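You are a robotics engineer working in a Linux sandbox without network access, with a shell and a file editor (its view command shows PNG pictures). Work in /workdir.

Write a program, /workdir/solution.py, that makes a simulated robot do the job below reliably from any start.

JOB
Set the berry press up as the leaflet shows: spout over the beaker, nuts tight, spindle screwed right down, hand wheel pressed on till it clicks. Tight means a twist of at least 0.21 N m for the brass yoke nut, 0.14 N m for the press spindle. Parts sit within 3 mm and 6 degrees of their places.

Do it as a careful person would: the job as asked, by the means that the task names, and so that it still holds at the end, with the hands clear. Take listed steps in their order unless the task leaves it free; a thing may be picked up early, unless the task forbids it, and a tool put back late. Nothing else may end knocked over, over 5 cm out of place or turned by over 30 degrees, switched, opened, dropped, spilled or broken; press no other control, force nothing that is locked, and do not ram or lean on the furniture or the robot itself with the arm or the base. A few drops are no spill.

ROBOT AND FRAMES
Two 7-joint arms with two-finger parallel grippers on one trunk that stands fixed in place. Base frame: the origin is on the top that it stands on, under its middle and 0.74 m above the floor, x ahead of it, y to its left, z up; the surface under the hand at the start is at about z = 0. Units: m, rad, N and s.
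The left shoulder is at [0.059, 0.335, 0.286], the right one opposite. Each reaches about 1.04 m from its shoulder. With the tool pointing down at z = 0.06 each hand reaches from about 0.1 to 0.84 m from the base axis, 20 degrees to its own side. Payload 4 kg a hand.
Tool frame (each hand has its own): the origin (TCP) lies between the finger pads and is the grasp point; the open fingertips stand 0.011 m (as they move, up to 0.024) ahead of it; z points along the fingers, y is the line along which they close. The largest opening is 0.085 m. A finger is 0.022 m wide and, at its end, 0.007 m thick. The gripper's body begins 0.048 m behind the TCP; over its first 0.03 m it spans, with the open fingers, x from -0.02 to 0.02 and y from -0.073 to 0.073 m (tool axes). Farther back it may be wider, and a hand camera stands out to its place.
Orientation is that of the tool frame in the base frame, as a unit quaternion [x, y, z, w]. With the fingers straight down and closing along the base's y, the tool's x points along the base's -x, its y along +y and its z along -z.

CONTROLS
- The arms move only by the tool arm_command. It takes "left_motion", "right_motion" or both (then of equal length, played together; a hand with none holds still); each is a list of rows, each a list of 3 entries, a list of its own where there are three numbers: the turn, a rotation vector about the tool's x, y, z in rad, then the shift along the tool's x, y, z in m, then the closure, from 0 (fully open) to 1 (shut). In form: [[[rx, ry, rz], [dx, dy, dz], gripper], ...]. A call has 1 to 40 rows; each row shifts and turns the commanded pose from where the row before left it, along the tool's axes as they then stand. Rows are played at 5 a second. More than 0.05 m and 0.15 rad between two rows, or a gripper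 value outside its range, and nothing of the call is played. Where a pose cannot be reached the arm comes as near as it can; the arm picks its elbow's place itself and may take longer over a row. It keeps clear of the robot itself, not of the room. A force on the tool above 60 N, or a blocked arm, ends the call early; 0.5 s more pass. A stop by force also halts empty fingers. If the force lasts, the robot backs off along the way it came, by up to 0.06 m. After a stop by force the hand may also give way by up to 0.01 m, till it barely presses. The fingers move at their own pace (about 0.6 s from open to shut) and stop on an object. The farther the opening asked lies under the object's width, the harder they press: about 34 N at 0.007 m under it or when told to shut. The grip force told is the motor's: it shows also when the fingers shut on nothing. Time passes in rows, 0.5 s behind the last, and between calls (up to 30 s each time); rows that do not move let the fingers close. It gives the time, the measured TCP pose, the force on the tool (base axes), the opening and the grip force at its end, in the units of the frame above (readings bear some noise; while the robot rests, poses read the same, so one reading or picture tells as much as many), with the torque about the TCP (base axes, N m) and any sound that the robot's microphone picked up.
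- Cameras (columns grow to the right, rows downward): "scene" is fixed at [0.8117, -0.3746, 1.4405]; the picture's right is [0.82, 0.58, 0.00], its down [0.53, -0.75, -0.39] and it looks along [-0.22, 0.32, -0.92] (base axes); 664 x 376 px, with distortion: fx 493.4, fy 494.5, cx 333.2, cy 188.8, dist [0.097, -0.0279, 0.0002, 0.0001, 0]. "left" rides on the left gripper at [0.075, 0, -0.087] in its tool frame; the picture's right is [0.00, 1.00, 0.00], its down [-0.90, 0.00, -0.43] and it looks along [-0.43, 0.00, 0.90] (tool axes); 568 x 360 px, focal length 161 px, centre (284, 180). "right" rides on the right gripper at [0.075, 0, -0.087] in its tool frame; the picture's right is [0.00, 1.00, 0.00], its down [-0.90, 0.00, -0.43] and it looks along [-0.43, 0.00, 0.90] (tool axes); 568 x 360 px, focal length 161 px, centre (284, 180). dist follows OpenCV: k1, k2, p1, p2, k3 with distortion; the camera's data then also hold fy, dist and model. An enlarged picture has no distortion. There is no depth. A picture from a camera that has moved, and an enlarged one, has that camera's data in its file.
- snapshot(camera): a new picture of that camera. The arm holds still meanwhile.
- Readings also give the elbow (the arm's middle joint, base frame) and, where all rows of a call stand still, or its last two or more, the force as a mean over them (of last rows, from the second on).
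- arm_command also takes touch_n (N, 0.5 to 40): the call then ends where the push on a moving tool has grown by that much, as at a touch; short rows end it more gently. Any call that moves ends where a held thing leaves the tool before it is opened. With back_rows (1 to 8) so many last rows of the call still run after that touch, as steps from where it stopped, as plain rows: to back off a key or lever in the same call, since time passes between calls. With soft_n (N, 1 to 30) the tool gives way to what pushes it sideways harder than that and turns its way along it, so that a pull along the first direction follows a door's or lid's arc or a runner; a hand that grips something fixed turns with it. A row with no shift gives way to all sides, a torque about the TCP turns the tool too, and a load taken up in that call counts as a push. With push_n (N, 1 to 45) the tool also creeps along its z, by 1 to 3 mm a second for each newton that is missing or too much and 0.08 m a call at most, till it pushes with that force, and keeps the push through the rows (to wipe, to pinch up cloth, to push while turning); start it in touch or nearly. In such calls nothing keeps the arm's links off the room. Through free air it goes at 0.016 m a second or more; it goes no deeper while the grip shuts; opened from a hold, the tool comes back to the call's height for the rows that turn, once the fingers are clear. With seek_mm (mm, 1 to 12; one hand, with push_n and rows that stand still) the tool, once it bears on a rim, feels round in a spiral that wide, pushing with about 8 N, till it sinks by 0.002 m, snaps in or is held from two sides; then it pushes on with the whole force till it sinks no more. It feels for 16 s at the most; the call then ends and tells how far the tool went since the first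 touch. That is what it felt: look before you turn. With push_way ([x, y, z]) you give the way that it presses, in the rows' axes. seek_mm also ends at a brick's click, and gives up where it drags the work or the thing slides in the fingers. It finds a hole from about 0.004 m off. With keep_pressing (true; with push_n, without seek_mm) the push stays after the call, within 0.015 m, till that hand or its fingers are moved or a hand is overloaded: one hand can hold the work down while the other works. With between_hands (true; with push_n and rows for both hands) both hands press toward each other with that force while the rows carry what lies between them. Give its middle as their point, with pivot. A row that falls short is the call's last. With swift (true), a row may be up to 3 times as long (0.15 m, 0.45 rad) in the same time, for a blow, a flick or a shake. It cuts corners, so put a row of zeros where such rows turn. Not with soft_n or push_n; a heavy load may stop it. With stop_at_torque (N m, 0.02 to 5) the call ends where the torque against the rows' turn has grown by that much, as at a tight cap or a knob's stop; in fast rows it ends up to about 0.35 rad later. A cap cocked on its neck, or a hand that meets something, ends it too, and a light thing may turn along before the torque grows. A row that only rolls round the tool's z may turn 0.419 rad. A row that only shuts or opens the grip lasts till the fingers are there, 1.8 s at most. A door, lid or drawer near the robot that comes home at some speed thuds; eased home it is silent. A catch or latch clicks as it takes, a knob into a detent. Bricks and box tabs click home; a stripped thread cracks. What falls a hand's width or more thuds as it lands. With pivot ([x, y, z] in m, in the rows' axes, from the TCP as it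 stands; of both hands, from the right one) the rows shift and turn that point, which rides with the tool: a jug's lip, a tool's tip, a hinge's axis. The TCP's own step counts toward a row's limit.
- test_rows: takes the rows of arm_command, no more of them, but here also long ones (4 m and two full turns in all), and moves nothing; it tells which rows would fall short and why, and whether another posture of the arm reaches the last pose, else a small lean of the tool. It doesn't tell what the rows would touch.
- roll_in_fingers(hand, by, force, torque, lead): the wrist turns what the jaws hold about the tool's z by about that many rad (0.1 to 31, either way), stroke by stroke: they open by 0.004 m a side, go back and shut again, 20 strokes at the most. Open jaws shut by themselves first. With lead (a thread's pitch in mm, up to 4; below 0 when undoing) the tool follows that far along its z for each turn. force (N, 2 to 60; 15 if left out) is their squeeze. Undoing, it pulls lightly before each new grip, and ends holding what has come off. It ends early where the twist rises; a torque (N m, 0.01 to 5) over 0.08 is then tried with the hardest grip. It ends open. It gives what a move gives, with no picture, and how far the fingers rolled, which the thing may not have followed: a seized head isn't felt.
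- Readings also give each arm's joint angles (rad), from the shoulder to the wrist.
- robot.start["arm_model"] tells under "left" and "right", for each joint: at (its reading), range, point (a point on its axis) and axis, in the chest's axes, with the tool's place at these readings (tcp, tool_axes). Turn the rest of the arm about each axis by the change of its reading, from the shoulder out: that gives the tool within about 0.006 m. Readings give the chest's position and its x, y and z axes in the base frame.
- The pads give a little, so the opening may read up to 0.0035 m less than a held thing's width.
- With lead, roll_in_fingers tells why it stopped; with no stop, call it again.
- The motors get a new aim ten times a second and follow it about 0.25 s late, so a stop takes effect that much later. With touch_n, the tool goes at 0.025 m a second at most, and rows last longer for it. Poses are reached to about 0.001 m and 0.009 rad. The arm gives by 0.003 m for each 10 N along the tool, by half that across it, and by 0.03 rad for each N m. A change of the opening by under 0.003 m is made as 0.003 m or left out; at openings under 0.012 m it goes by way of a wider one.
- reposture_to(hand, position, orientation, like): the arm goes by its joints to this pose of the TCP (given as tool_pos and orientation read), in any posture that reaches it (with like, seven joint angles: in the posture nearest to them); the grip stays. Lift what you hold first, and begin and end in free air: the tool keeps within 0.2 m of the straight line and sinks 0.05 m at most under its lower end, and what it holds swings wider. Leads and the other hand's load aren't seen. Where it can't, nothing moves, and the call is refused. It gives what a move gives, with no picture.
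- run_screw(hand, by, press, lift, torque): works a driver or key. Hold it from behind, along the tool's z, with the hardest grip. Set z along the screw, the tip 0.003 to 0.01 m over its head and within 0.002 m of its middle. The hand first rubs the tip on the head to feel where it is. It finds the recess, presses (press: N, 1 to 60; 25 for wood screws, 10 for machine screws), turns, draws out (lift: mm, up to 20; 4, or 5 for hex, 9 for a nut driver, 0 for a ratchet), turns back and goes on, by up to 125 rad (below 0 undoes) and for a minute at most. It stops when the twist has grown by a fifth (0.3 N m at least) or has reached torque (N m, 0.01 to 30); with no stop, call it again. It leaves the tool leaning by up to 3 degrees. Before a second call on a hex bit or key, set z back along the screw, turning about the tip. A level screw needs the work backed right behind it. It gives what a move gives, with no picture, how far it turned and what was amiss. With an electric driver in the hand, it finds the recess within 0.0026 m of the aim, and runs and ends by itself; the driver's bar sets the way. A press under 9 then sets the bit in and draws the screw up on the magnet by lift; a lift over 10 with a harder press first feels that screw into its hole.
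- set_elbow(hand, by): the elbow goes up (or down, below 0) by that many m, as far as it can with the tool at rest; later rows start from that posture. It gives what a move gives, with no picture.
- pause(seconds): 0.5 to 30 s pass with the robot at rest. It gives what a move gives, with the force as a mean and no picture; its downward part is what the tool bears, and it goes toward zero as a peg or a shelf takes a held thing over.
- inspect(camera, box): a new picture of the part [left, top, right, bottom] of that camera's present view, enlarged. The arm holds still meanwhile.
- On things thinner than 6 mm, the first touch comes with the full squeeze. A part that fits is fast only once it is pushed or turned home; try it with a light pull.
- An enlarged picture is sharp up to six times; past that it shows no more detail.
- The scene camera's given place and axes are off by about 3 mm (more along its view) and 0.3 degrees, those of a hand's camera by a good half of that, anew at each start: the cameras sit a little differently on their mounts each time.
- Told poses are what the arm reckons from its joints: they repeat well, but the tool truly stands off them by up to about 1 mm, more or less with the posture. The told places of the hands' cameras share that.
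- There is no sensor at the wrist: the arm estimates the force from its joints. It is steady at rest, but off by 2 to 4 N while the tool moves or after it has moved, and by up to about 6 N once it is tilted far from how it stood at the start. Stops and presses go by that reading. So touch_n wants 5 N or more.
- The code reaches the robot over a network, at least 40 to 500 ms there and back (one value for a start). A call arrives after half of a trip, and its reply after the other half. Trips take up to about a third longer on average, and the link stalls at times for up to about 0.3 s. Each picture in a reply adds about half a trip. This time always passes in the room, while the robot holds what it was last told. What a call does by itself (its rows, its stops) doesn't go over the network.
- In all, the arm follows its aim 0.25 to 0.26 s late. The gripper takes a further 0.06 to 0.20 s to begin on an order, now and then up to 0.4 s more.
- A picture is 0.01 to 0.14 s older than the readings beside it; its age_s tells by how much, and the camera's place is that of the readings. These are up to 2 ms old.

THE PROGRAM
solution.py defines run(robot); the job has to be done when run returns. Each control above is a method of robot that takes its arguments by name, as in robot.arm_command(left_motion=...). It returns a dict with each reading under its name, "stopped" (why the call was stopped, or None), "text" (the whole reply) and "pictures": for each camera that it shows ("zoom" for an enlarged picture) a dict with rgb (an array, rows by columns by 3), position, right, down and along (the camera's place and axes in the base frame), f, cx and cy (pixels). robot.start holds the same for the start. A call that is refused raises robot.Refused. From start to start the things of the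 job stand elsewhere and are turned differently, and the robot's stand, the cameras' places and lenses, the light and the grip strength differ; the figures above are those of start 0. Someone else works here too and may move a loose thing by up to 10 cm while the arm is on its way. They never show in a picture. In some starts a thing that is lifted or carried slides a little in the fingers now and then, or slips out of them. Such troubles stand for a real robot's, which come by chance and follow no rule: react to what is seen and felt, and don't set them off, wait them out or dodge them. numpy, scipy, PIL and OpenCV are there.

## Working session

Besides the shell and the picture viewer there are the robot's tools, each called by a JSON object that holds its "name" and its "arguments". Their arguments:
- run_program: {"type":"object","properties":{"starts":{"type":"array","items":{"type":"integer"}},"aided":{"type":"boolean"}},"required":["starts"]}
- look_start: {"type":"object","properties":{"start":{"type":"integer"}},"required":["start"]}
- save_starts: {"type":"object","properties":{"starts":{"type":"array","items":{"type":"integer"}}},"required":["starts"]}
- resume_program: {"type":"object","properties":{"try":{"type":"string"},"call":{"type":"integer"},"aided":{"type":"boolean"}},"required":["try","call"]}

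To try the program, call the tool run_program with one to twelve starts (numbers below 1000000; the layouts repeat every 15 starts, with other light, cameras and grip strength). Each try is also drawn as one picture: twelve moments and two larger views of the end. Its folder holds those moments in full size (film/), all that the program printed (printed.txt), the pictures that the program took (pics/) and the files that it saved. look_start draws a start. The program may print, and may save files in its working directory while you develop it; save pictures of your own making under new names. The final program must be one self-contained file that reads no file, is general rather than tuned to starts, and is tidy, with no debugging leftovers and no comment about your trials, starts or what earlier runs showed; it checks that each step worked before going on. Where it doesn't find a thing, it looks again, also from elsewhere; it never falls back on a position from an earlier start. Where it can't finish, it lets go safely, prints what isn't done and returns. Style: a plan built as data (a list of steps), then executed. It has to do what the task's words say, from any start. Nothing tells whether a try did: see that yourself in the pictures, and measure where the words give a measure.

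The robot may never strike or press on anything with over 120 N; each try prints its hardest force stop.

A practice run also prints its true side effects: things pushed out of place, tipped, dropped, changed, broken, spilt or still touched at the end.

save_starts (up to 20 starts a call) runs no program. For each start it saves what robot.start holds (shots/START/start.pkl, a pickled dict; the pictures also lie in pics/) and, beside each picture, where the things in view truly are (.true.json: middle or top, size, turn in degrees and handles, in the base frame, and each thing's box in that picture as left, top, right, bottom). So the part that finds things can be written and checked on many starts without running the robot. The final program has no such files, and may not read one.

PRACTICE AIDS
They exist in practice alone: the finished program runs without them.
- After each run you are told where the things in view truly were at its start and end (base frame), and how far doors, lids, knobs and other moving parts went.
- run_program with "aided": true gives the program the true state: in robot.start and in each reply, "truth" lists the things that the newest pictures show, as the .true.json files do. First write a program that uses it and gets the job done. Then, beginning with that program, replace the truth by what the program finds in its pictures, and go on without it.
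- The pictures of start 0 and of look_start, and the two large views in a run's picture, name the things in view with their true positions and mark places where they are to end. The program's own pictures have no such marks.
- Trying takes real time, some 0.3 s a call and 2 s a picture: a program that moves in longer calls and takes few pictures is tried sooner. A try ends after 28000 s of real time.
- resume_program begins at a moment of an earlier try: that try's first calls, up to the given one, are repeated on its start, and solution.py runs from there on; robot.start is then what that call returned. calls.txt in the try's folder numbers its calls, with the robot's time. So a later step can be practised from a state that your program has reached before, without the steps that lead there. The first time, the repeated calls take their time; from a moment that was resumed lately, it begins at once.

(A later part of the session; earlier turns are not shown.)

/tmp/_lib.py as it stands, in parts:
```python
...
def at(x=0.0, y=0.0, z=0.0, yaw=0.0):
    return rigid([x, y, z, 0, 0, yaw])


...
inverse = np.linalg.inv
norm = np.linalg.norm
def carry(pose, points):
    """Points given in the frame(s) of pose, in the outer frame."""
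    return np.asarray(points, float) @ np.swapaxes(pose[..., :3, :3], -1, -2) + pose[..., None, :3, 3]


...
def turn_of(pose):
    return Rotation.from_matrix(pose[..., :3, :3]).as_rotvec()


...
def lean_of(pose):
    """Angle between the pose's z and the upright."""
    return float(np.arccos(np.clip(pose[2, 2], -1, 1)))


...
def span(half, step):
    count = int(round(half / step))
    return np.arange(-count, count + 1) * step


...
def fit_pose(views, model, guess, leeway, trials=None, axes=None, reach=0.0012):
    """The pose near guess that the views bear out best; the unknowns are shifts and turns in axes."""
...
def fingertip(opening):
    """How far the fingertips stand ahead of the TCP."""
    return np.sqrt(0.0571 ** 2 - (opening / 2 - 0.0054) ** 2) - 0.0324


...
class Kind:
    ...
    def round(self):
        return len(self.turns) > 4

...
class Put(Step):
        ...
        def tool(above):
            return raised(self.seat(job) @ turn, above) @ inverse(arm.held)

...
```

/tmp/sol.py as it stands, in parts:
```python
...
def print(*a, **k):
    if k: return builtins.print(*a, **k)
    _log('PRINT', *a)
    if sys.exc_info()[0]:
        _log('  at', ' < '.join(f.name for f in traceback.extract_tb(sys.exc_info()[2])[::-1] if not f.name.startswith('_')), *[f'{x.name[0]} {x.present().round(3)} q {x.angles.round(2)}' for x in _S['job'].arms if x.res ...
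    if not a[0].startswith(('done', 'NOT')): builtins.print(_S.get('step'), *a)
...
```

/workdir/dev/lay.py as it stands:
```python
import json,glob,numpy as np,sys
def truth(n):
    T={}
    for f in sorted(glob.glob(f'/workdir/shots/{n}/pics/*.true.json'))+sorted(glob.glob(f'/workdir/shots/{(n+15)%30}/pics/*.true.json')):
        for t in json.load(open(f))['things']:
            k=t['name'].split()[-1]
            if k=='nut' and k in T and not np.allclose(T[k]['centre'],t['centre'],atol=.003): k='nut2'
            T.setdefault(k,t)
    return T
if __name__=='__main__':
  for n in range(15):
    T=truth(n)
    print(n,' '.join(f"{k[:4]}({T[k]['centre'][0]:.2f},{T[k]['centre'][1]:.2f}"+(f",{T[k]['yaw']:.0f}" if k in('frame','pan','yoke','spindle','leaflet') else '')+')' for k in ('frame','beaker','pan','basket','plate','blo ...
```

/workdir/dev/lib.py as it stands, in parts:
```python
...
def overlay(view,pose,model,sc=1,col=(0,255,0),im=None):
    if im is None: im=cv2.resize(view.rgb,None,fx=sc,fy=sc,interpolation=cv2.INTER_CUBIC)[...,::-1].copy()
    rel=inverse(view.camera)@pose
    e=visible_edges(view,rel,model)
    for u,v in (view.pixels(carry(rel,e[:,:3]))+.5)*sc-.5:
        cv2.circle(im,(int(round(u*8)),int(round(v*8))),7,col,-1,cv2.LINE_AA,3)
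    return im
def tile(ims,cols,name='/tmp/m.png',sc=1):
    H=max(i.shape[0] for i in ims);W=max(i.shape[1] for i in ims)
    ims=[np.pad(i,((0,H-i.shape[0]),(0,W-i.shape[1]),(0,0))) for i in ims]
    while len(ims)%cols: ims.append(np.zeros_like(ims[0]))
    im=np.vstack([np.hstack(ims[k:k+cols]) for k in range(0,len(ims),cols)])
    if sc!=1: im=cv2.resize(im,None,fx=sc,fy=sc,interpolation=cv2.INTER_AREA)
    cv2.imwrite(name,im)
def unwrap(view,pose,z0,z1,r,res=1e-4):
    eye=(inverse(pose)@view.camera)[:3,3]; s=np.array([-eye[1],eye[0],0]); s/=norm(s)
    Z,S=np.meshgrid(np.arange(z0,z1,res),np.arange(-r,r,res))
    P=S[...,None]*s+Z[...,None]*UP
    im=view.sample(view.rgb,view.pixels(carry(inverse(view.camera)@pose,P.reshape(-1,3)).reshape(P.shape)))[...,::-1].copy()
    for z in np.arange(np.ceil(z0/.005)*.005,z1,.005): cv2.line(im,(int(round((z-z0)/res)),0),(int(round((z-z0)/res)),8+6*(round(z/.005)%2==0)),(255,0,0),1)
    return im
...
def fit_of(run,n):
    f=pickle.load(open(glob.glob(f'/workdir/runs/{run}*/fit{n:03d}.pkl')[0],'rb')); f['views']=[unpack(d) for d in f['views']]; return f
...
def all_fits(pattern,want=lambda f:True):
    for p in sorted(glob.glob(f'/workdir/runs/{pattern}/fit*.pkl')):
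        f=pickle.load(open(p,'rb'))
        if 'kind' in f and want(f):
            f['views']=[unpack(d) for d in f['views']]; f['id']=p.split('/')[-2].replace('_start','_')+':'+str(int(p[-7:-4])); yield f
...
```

View /tmp/m.png

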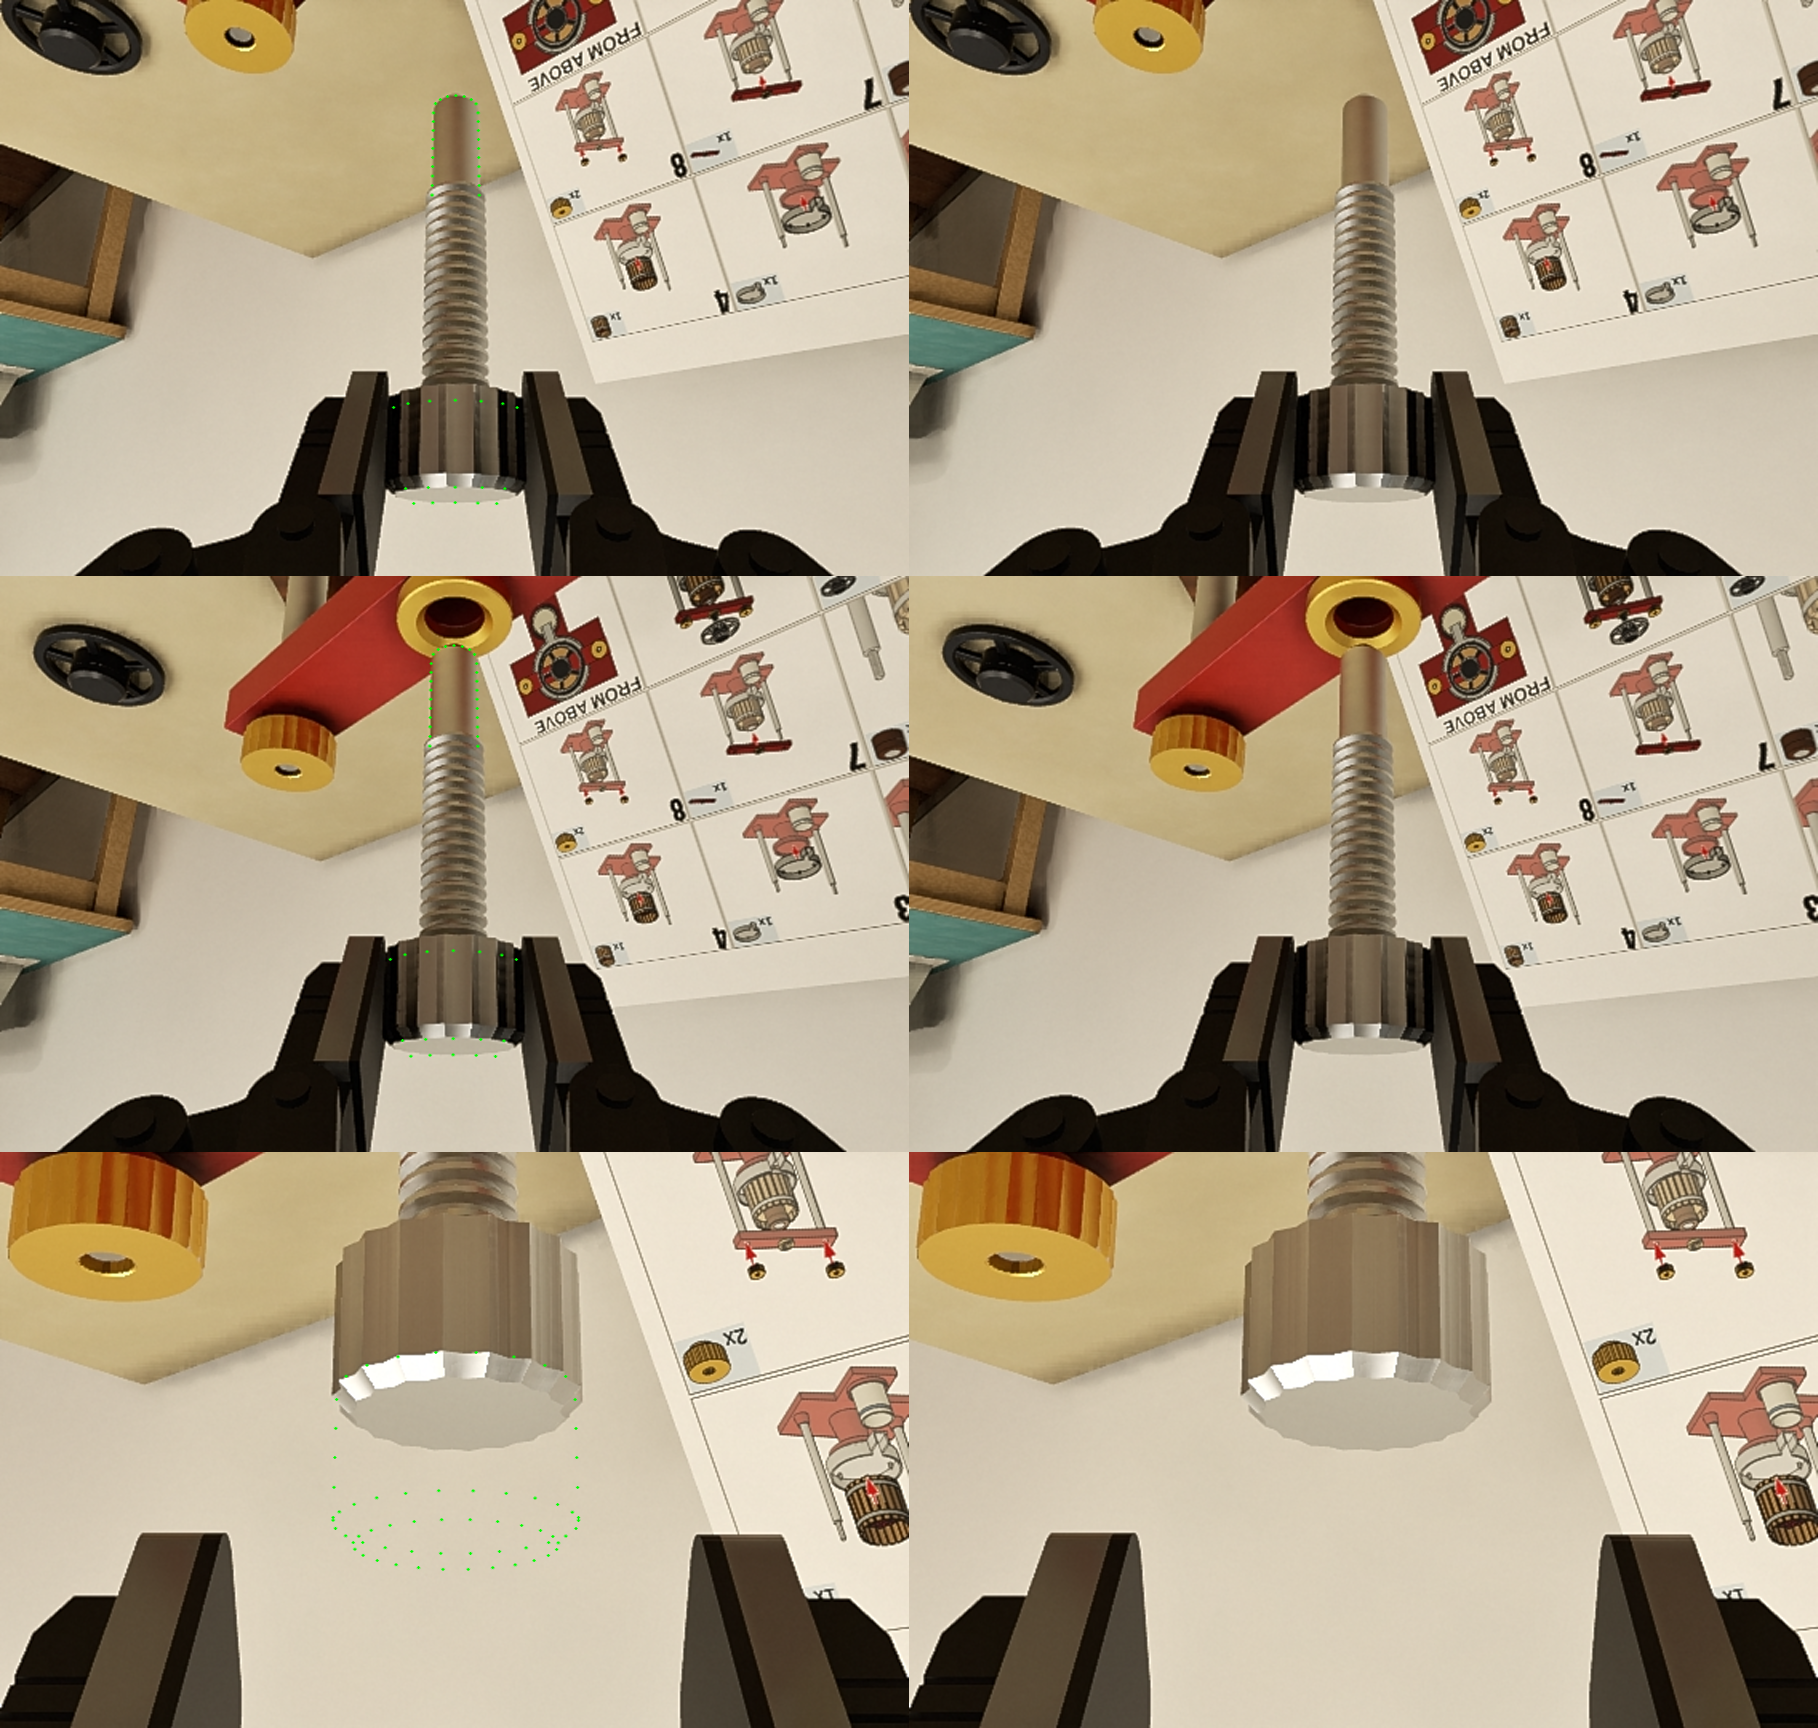

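```bash
cd /workdir; grep -h "load spindle" runs/0{25,28,29,31,35}_start*/log.txt | cut -c14-200 | awk '{print}' | sort -k5,5 | head -30; echo; grep -H "load spindle" runs/0{25,28,29,31,35}_start*/log.txt | wc -l;  grep -h -A1 "load spindle" runs/0{25,28,29,31,35}_start*/log.txt | grep sank | awk '{print $(NF-2), $NF}' | sort | uniq -c
```

```text
  fit70 load spindle ok=True 0.48 open 0.0272 off [0.5 0.1 0.6] [-0.  -1.4  0.2] err [-1.1  0.2  2.7] tilt 0.4/3
  fit65 load spindle ok=True 0.52 open 0.0272 off [-0.6  0.1 -0.3] [ 0.   0.5 -0. ] err [-0.1  0.9  0.1] tilt 0.6/0
  fit66 load spindle ok=True 0.55 open 0.0277 off [-0.3 -0.1 -0.2] [ 0.1  0.3 -0.2] err [-0.3  0.7 -0.3] tilt 0.5/0
  fit59 load spindle ok=True 0.57 open 0.0136 off [ 0.6  0.1 -0.3] [-0.   0.2  0. ] err [-0.1  0.3 -0.5] tilt 84.1/84
  fit62 load spindle ok=True 0.58 open 0.0275 off [ 3.1  0.  -5.3] [-0.1 -2.3  0.1] err [ 1.6 -3.5  1.3] tilt 2.9/1
  fit65 load spindle ok=True 0.60 open 0.0137 off [ 0.4  0.  -0.3] [-0.   0.2  0.1] err [0.5 0.1 0.2] tilt 84.2/84
  fit65 load spindle ok=True 0.60 open 0.0277 off [ 0.4  0.1 -0. ] [-0.1  0.2  0.5] err [-0.2  0.8  0.4] tilt 0.3/0
  fit61 load spindle ok=True 0.61 open 0.0275 off [-0.  -0.1 -0.2] [ 0.   0.4 -0. ] err [-0.2  0.1 -0.7] tilt 0.4/1
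  fit72 load spindle ok=True 0.61 open 0.0275 off [0.  0.  0.1] [-0.  -0.1  0. ] err [ 0.5  0.2 -0.1] tilt 0.3/0
  fit75 load spindle ok=True 0.61 open 0.0276 off [ 0.2 -0.   0. ] [ 0.   0.  -0.1] err [-0.8 -0.7  1. ] tilt 0.1/0
  fit70 load spindle ok=True 0.62 open 0.0280 off [-1.  -0.  -0.3] [ 0.   0.2 -0.1] err [ 0.3 -0.2  1. ] tilt 0.4/1
  fit67 load spindle ok=True 0.63 open 0.0133 off [-0.1  0.2 -0.2] [-0.   0.2  0.2] err [0.1 0.6 0.8] tilt 84.3/84
  fit65 load spindle ok=True 0.64 open 0.0281 off [-0.9  0.2 -0.1] [-0.2  0.3  0.8] err [ 0.2  0.  -0.9] tilt 0.2/1
  fit62 load spindle ok=True 0.65 open 0.0272 off [-1.1 -0.1 -0.4] [ 0.1  0.6 -0.2] err [ 1.   0.1 -0.8] tilt 0.9/1
  fit71 load spindle ok=True 0.65 open 0.0135 off [ 0.1  0.1 -0.3] [-0.   0.7  0.2] err [0.5 0.7 1.4] tilt 84.0/84
  fit60 load spindle ok=True 0.66 open 0.0132 off [ 0.1  0.  -0.1] [-0.   0.2  0.2] err [-0.8 -0.2 -0.1] tilt 84.4/84
  fit60 load spindle ok=True 0.66 open 0.0136 off [ 0.1  0.  -0.1] [-0.   0.1 -0. ] err [ 0.2 -0.2  0.4] tilt 84.6/84
  fit60 load spindle ok=True 0.66 open 0.0136 off [ 0.2 -0.1 -0.3] [ 0.   0.5 -0.1] err [-0.2 -0.5  0.2] tilt 84.0/84
  fit64 load spindle ok=True 0.66 open 0.0137 off [ 0.1  0.  -0. ] [-0.   0.1  0.1] err [ 0.5  0.7 -0.4] tilt 84.5/86
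  fit66 load spindle ok=True 0.66 open 0.0272 off [-0.6  0.1 -0.3] [ 0.   0.4 -0.1] err [-0.9  0.2 -0.4] tilt 0.3/1
  fit66 load spindle ok=True 0.66 open 0.0273 off [-0.4 -0.1 -0.3] [ 0.   0.2 -0. ] err [-0.   0.   0.5] tilt 0.1/1
  fit65 load spindle ok=True 0.68 open 0.0272 off [0.5 0.1 0.1] [-0.1 -0.4  0.3] err [-0.6 -0.7 -0.3] tilt 0.4/1
  fit65 load spindle ok=True 0.68 open 0.0273 off [-0.4 -0.1 -0. ] [ 0.1 -0.3 -0.3] err [ 0.4 -0.3 -0.8] tilt 0.6/1
  fit65 load spindle ok=True 0.68 open 0.0273 off [-0.5 -0.  -0.2] [ 0.   0.2 -0. ] err [0.6 0.6 1.3] tilt 0.5/0
  fit66 load spindle ok=True 0.68 open 0.0136 off [ 0.1  0.1 -0.1] [-0.   0.3  0.4] err [ 0.2 -0.3  0.6] tilt 84.3/84
  fit69 load spindle ok=True 0.68 open 0.0276 off [-0.3  0.1 -0.2] [ 0.   0.1 -0.1] err [ 0.1 -0.1  0.2] tilt 0.3/1
  fit69 load spindle ok=True 0.68 open 0.0276 off [-2.3  0.1  0.1] [-0.  -1.   0.1] err [0.6 1.2 1.7] tilt 0.9/4
  fit72 load spindle ok=True 0.68 open 0.0276 off [-0.3 -0.2 -0.1] [ 0.1  0.2 -0.3] err [-0.2 -0.5 -0.4] tilt 0.2/0
  fit60 load spindle ok=True 0.69 open 0.0137 off [ 0.1 -0.1 -0.3] [ 0.   0.4 -0.1] err [-0.2 -0.9 -0.2] tilt 83.9/84
  fit63 load spindle ok=True 0.69 open 0.0132 off [ 0.7  0.1 -0.3] [-0.   0.2  0.1] err [-0.2  0.5 -0.9] tilt 84.4/85

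133
      1 hit=False 0.0048
      1 hit=False 0.0055
      2 hit=False 0.0059
      1 hit=False 0.0062
      1 hit=False 0.0063
      1 hit=False 0.0064
      1 hit=False 0.0073
      2 hit=False 0.1930
      1 hit=False 0.1940
      1 hit=False 0.1943
      1 hit=False 0.1944
      2 hit=False 0.1945
      2 hit=False 0.1947
      2 hit=False 0.1949
      1 hit=False 0.1953
```

```bash
cd /workdir; cat > /tmp/t1.py <<'E'
exec(open('/workdir/dev/lib.py').read())
F=[f for pat in ('025_*','028_*','029_*','031_*','035_*') for f in all_fits(pat,lambda f:f['tag']=='load' and f['kind']=='SPINDLE')]
pickle.dump([{k:v for k,v in f.items() if k!='views'} for f in F],open('/tmp/spl.pkl','wb'))
print(len(F))
ims=[]
for f in F:
    t=[t for t in f['truth'] if t['name']=='press spindle']
    if lean_of(f['pose'])<1 and t and (t[0]['tilt']>1 or len(ims)<3):
        print(f['id'],t[0]['tilt'],np.degrees(lean_of(f['pose'])).round(1))
        im=overlay(f['views'][0],f['pose'],spindle_edges,sc=2.2)
        ims.append(im[:,420:830])
tile(ims[:8],4)
E
python3 /tmp/t1.py
```

```text
133
025_59:68 0 0.5
025_59:69 0 0.3
025_60:78 5 4.3
028_71:72 3 2.0
028_71:73 2 0.4
028_76:70 3 2.2
031_86:71 3 1.7
035_100:69 4 0.9
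035_100:70 3 0.4
035_110:76 2 0.9
```

View /tmp/m.png

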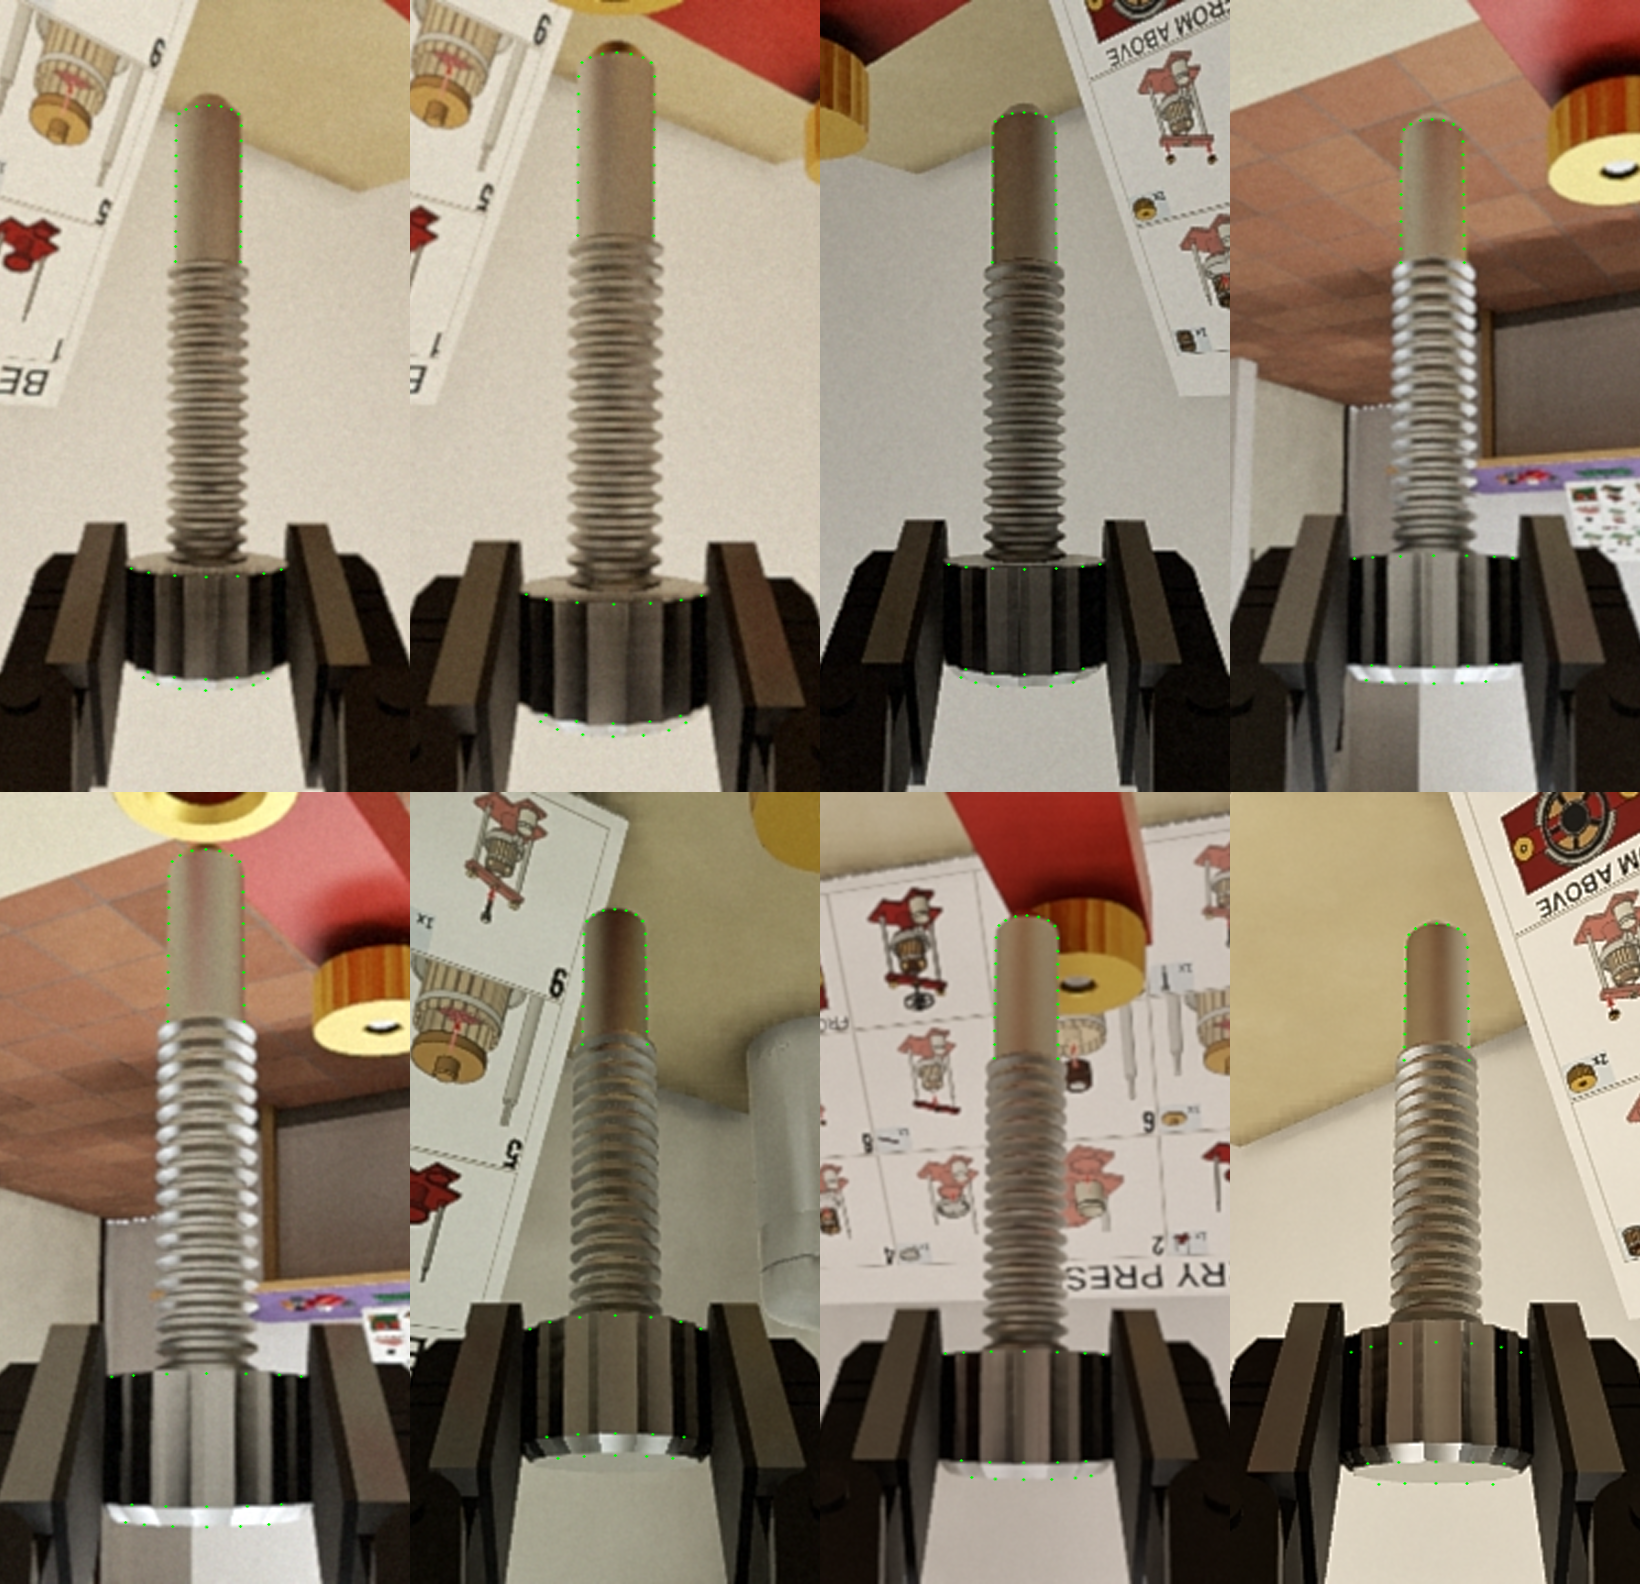

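```bash
cd /workdir; cat > /tmp/t2.py <<'E'
exec(open('/workdir/dev/lib.py').read())
for run,n in (('035_start100',69),('035_start100',70),('028_start71',72),('028_start71',73),('025_start60',78),('035_start110',76)):
    f=fit_of(run,n); v=f['views'][0]; pads=v.tool@at(z=fingertip(v.opening)-.008)
    t=[t for t in f['truth'] if t['name']=='press spindle'][0]
    res=[]
    g=v.tool@f['nominal']
    for x in span(.008,.002):
      for z in span(.008,.002):
        for ry in span(.12,.04):
            p,s=fit_pose([v],spindle_edges,g,[0.004, 0.0004, 0.004, 0.02, 0.08, 0.02],np.array([[x,0,z,0,ry,0]]),pads)
            d=inverse(pads)@p@inverse(g)@pads
            res.append((s,*(d[:3,3]*1000),np.degrees(turn_of(d)[1]),np.degrees(lean_of(p)),*((carry(p,[[0,0,.048]])[0]-t['centre'])*1000)))
    res=np.array(res); res=res[np.argsort(-res[:,0])]; keep=[]
    for r in res:
        if all(norm(r[1:5]-k[1:5])>.8 for k in keep): keep.append(r)
    print(run,n,t['tilt']); print(np.array(keep[:6]).round(2))
E
python3 /tmp/t2.py
```

```text
035_start100 69 4
[[ 0.77 -0.27 -0.02  1.15 -3.54  3.42  1.21  1.74 -0.32]
 [ 0.7   0.48  0.01 -0.43 -4.14  4.01  0.34  0.79  0.33]
 [ 0.68 -0.92 -0.    2.1  -1.74  1.61  1.2   1.74 -0.69]
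 [ 0.65  0.78  0.04  3.31 -4.94  4.82  2.29  2.98 -2.45]
 [ 0.65  0.32  0.    3.92 -4.54  4.42  2.64  3.34 -2.6 ]
 [ 0.65 -0.65 -0.05  5.19 -3.68  3.55  3.36  4.11 -2.9 ]]
035_start100 70 3
[[ 0.55  1.88 -0.03  3.08 -2.97  2.    0.19  1.37  0.09]
 [ 0.52  4.76  0.03  1.42  5.75  6.73 -5.86 -4.88 -1.04]
 [ 0.5   2.04 -0.17  1.94 -7.85  6.9   1.98  2.6   1.33]
 [ 0.48  1.9  -0.03  3.33 -1.3   0.33 -0.43  0.74 -0.23]
 [ 0.47 -6.01  0.03 -9.23  8.06  9.04 -6.69 -5.64 14.17]
 [ 0.47  2.61 -0.11  2.9   1.52  2.5  -2.21 -1.13 -0.56]]
028_start71 72 3
[[ 0.8  -1.19 -0.11  0.92 -1.48  1.86  0.1   0.4  -0.77]
 [ 0.69 -0.81 -0.04  0.61 -0.61  1.04 -0.46 -0.43 -0.98]
 [ 0.67 -0.11  0.1  -0.09 -0.06  0.55 -1.26 -1.5  -1.18]
 [ 0.64  0.43 -0.04  2.12 -3.66  4.02  0.8   1.62 -2.6 ]
 [ 0.64 -2.15 -0.07  5.42 -0.5   0.99  1.92  3.56 -2.61]
 [ 0.64 -1.42 -0.11  0.98 -2.91  3.27  0.65  1.3  -0.5 ]]
028_start71 73 2
[[ 0.8  -0.86 -0.06  0.41 -1.73  0.71  0.04  0.05  0.04]
 [ 0.8  -0.63 -0.1   0.33 -0.48  0.56 -0.43 -0.8  -0.17]
 [ 0.73 -0.1  -0.08  0.1   1.69  2.72 -1.36 -2.39 -0.54]
 [ 0.73 -0.49 -0.06  0.39  0.74  1.77 -0.85 -1.47 -0.37]
 [ 0.66  0.08 -0.1  -1.18 -2.84  1.81 -0.52 -0.97  0.29]
 [ 0.64  1.28 -0.01  1.05 -3.1   2.08  0.04  0.17 -1.97]]
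025_start60 78 5
[[ 0.91  1.   -0.   -1.55 -4.24  4.26 -0.44 -0.43 -0.05]
 [ 0.84  1.54 -0.   -2.04 -3.25  3.27 -1.36 -1.3  -0.42]
 [ 0.78  2.34 -0.   -0.84 -6.34  6.36  0.54  0.48 -1.35]
 [ 0.73  2.83  0.01 -1.22 -5.25  5.27 -0.34 -0.35 -1.75]
 [ 0.73  0.58 -0.02  1.3  -3.64  3.66  1.31  1.21 -0.93]
 [ 0.69  1.25  0.01  0.71 -2.75  2.78  0.31  0.29 -1.35]]
035_start110 76 2
[[ 0.73  0.16 -0.16 -0.12 -2.    2.14 -0.69 -0.81  0.31]
 [ 0.71 -1.34 -0.08  1.82 -0.57  0.71 -1.52 -2.12 -0.11]
 [ 0.71 -0.62 -0.12  0.92 -1.26  1.4  -1.14 -1.52  0.07]
 [ 0.66  2.19 -0.04  0.79 -4.22  4.36 -0.99 -1.33 -1.56]
 [ 0.64  1.58 -0.1   1.49 -3.66  3.8  -1.34 -1.79 -1.68]
 [ 0.64  5.38 -0.08  1.47 -7.51  7.65 -1.19 -1.5  -3.88]]
```

```bash
cd /workdir; cat > /tmp/t3.py <<'E'
exec(open('/workdir/dev/lib.py').read())
ims=[]
for pat in ('028_*','031_*','035_*'):
  for f in all_fits(pat,lambda f:f['tag']=='load' and f['kind']=='SPINDLE'):
    if lean_of(f['pose'])<1 and len(ims)<6 and hash(f['id'])%5==0:
        p,s=fit_pose(f['views'],spindle_edges,f['pose'],[.0005]*3+[.002]*2+[0])
        if s>.75:
            eye=(inverse(p)@f['views'][0].camera)[:3,3]
            print(f['id'],s,np.hypot(*eye[:2]),eye[2])
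            ims.append(unwrap(f['views'][0],p,-.005,.105,.017,res=7e-5))
tile(ims,1,sc=.8)
E
python3 /tmp/t3.py
```

```text
028_75:65 0.7777777777777778 0.13169623833270847 0.0822816148950894
028_77:66 0.8666666666666667 0.1273368772395018 0.06441491964073046
031_17:62 0.8888888888888888 0.12818199902964159 0.05938488773235889
031_29:72 0.8 0.12624546067932202 0.05890655342876103
031_83:69 0.8888888888888888 0.12713140576562623 0.05810415194400487
031_84:61 0.7954545454545454 0.13329239569553106 0.08091825083673365
```

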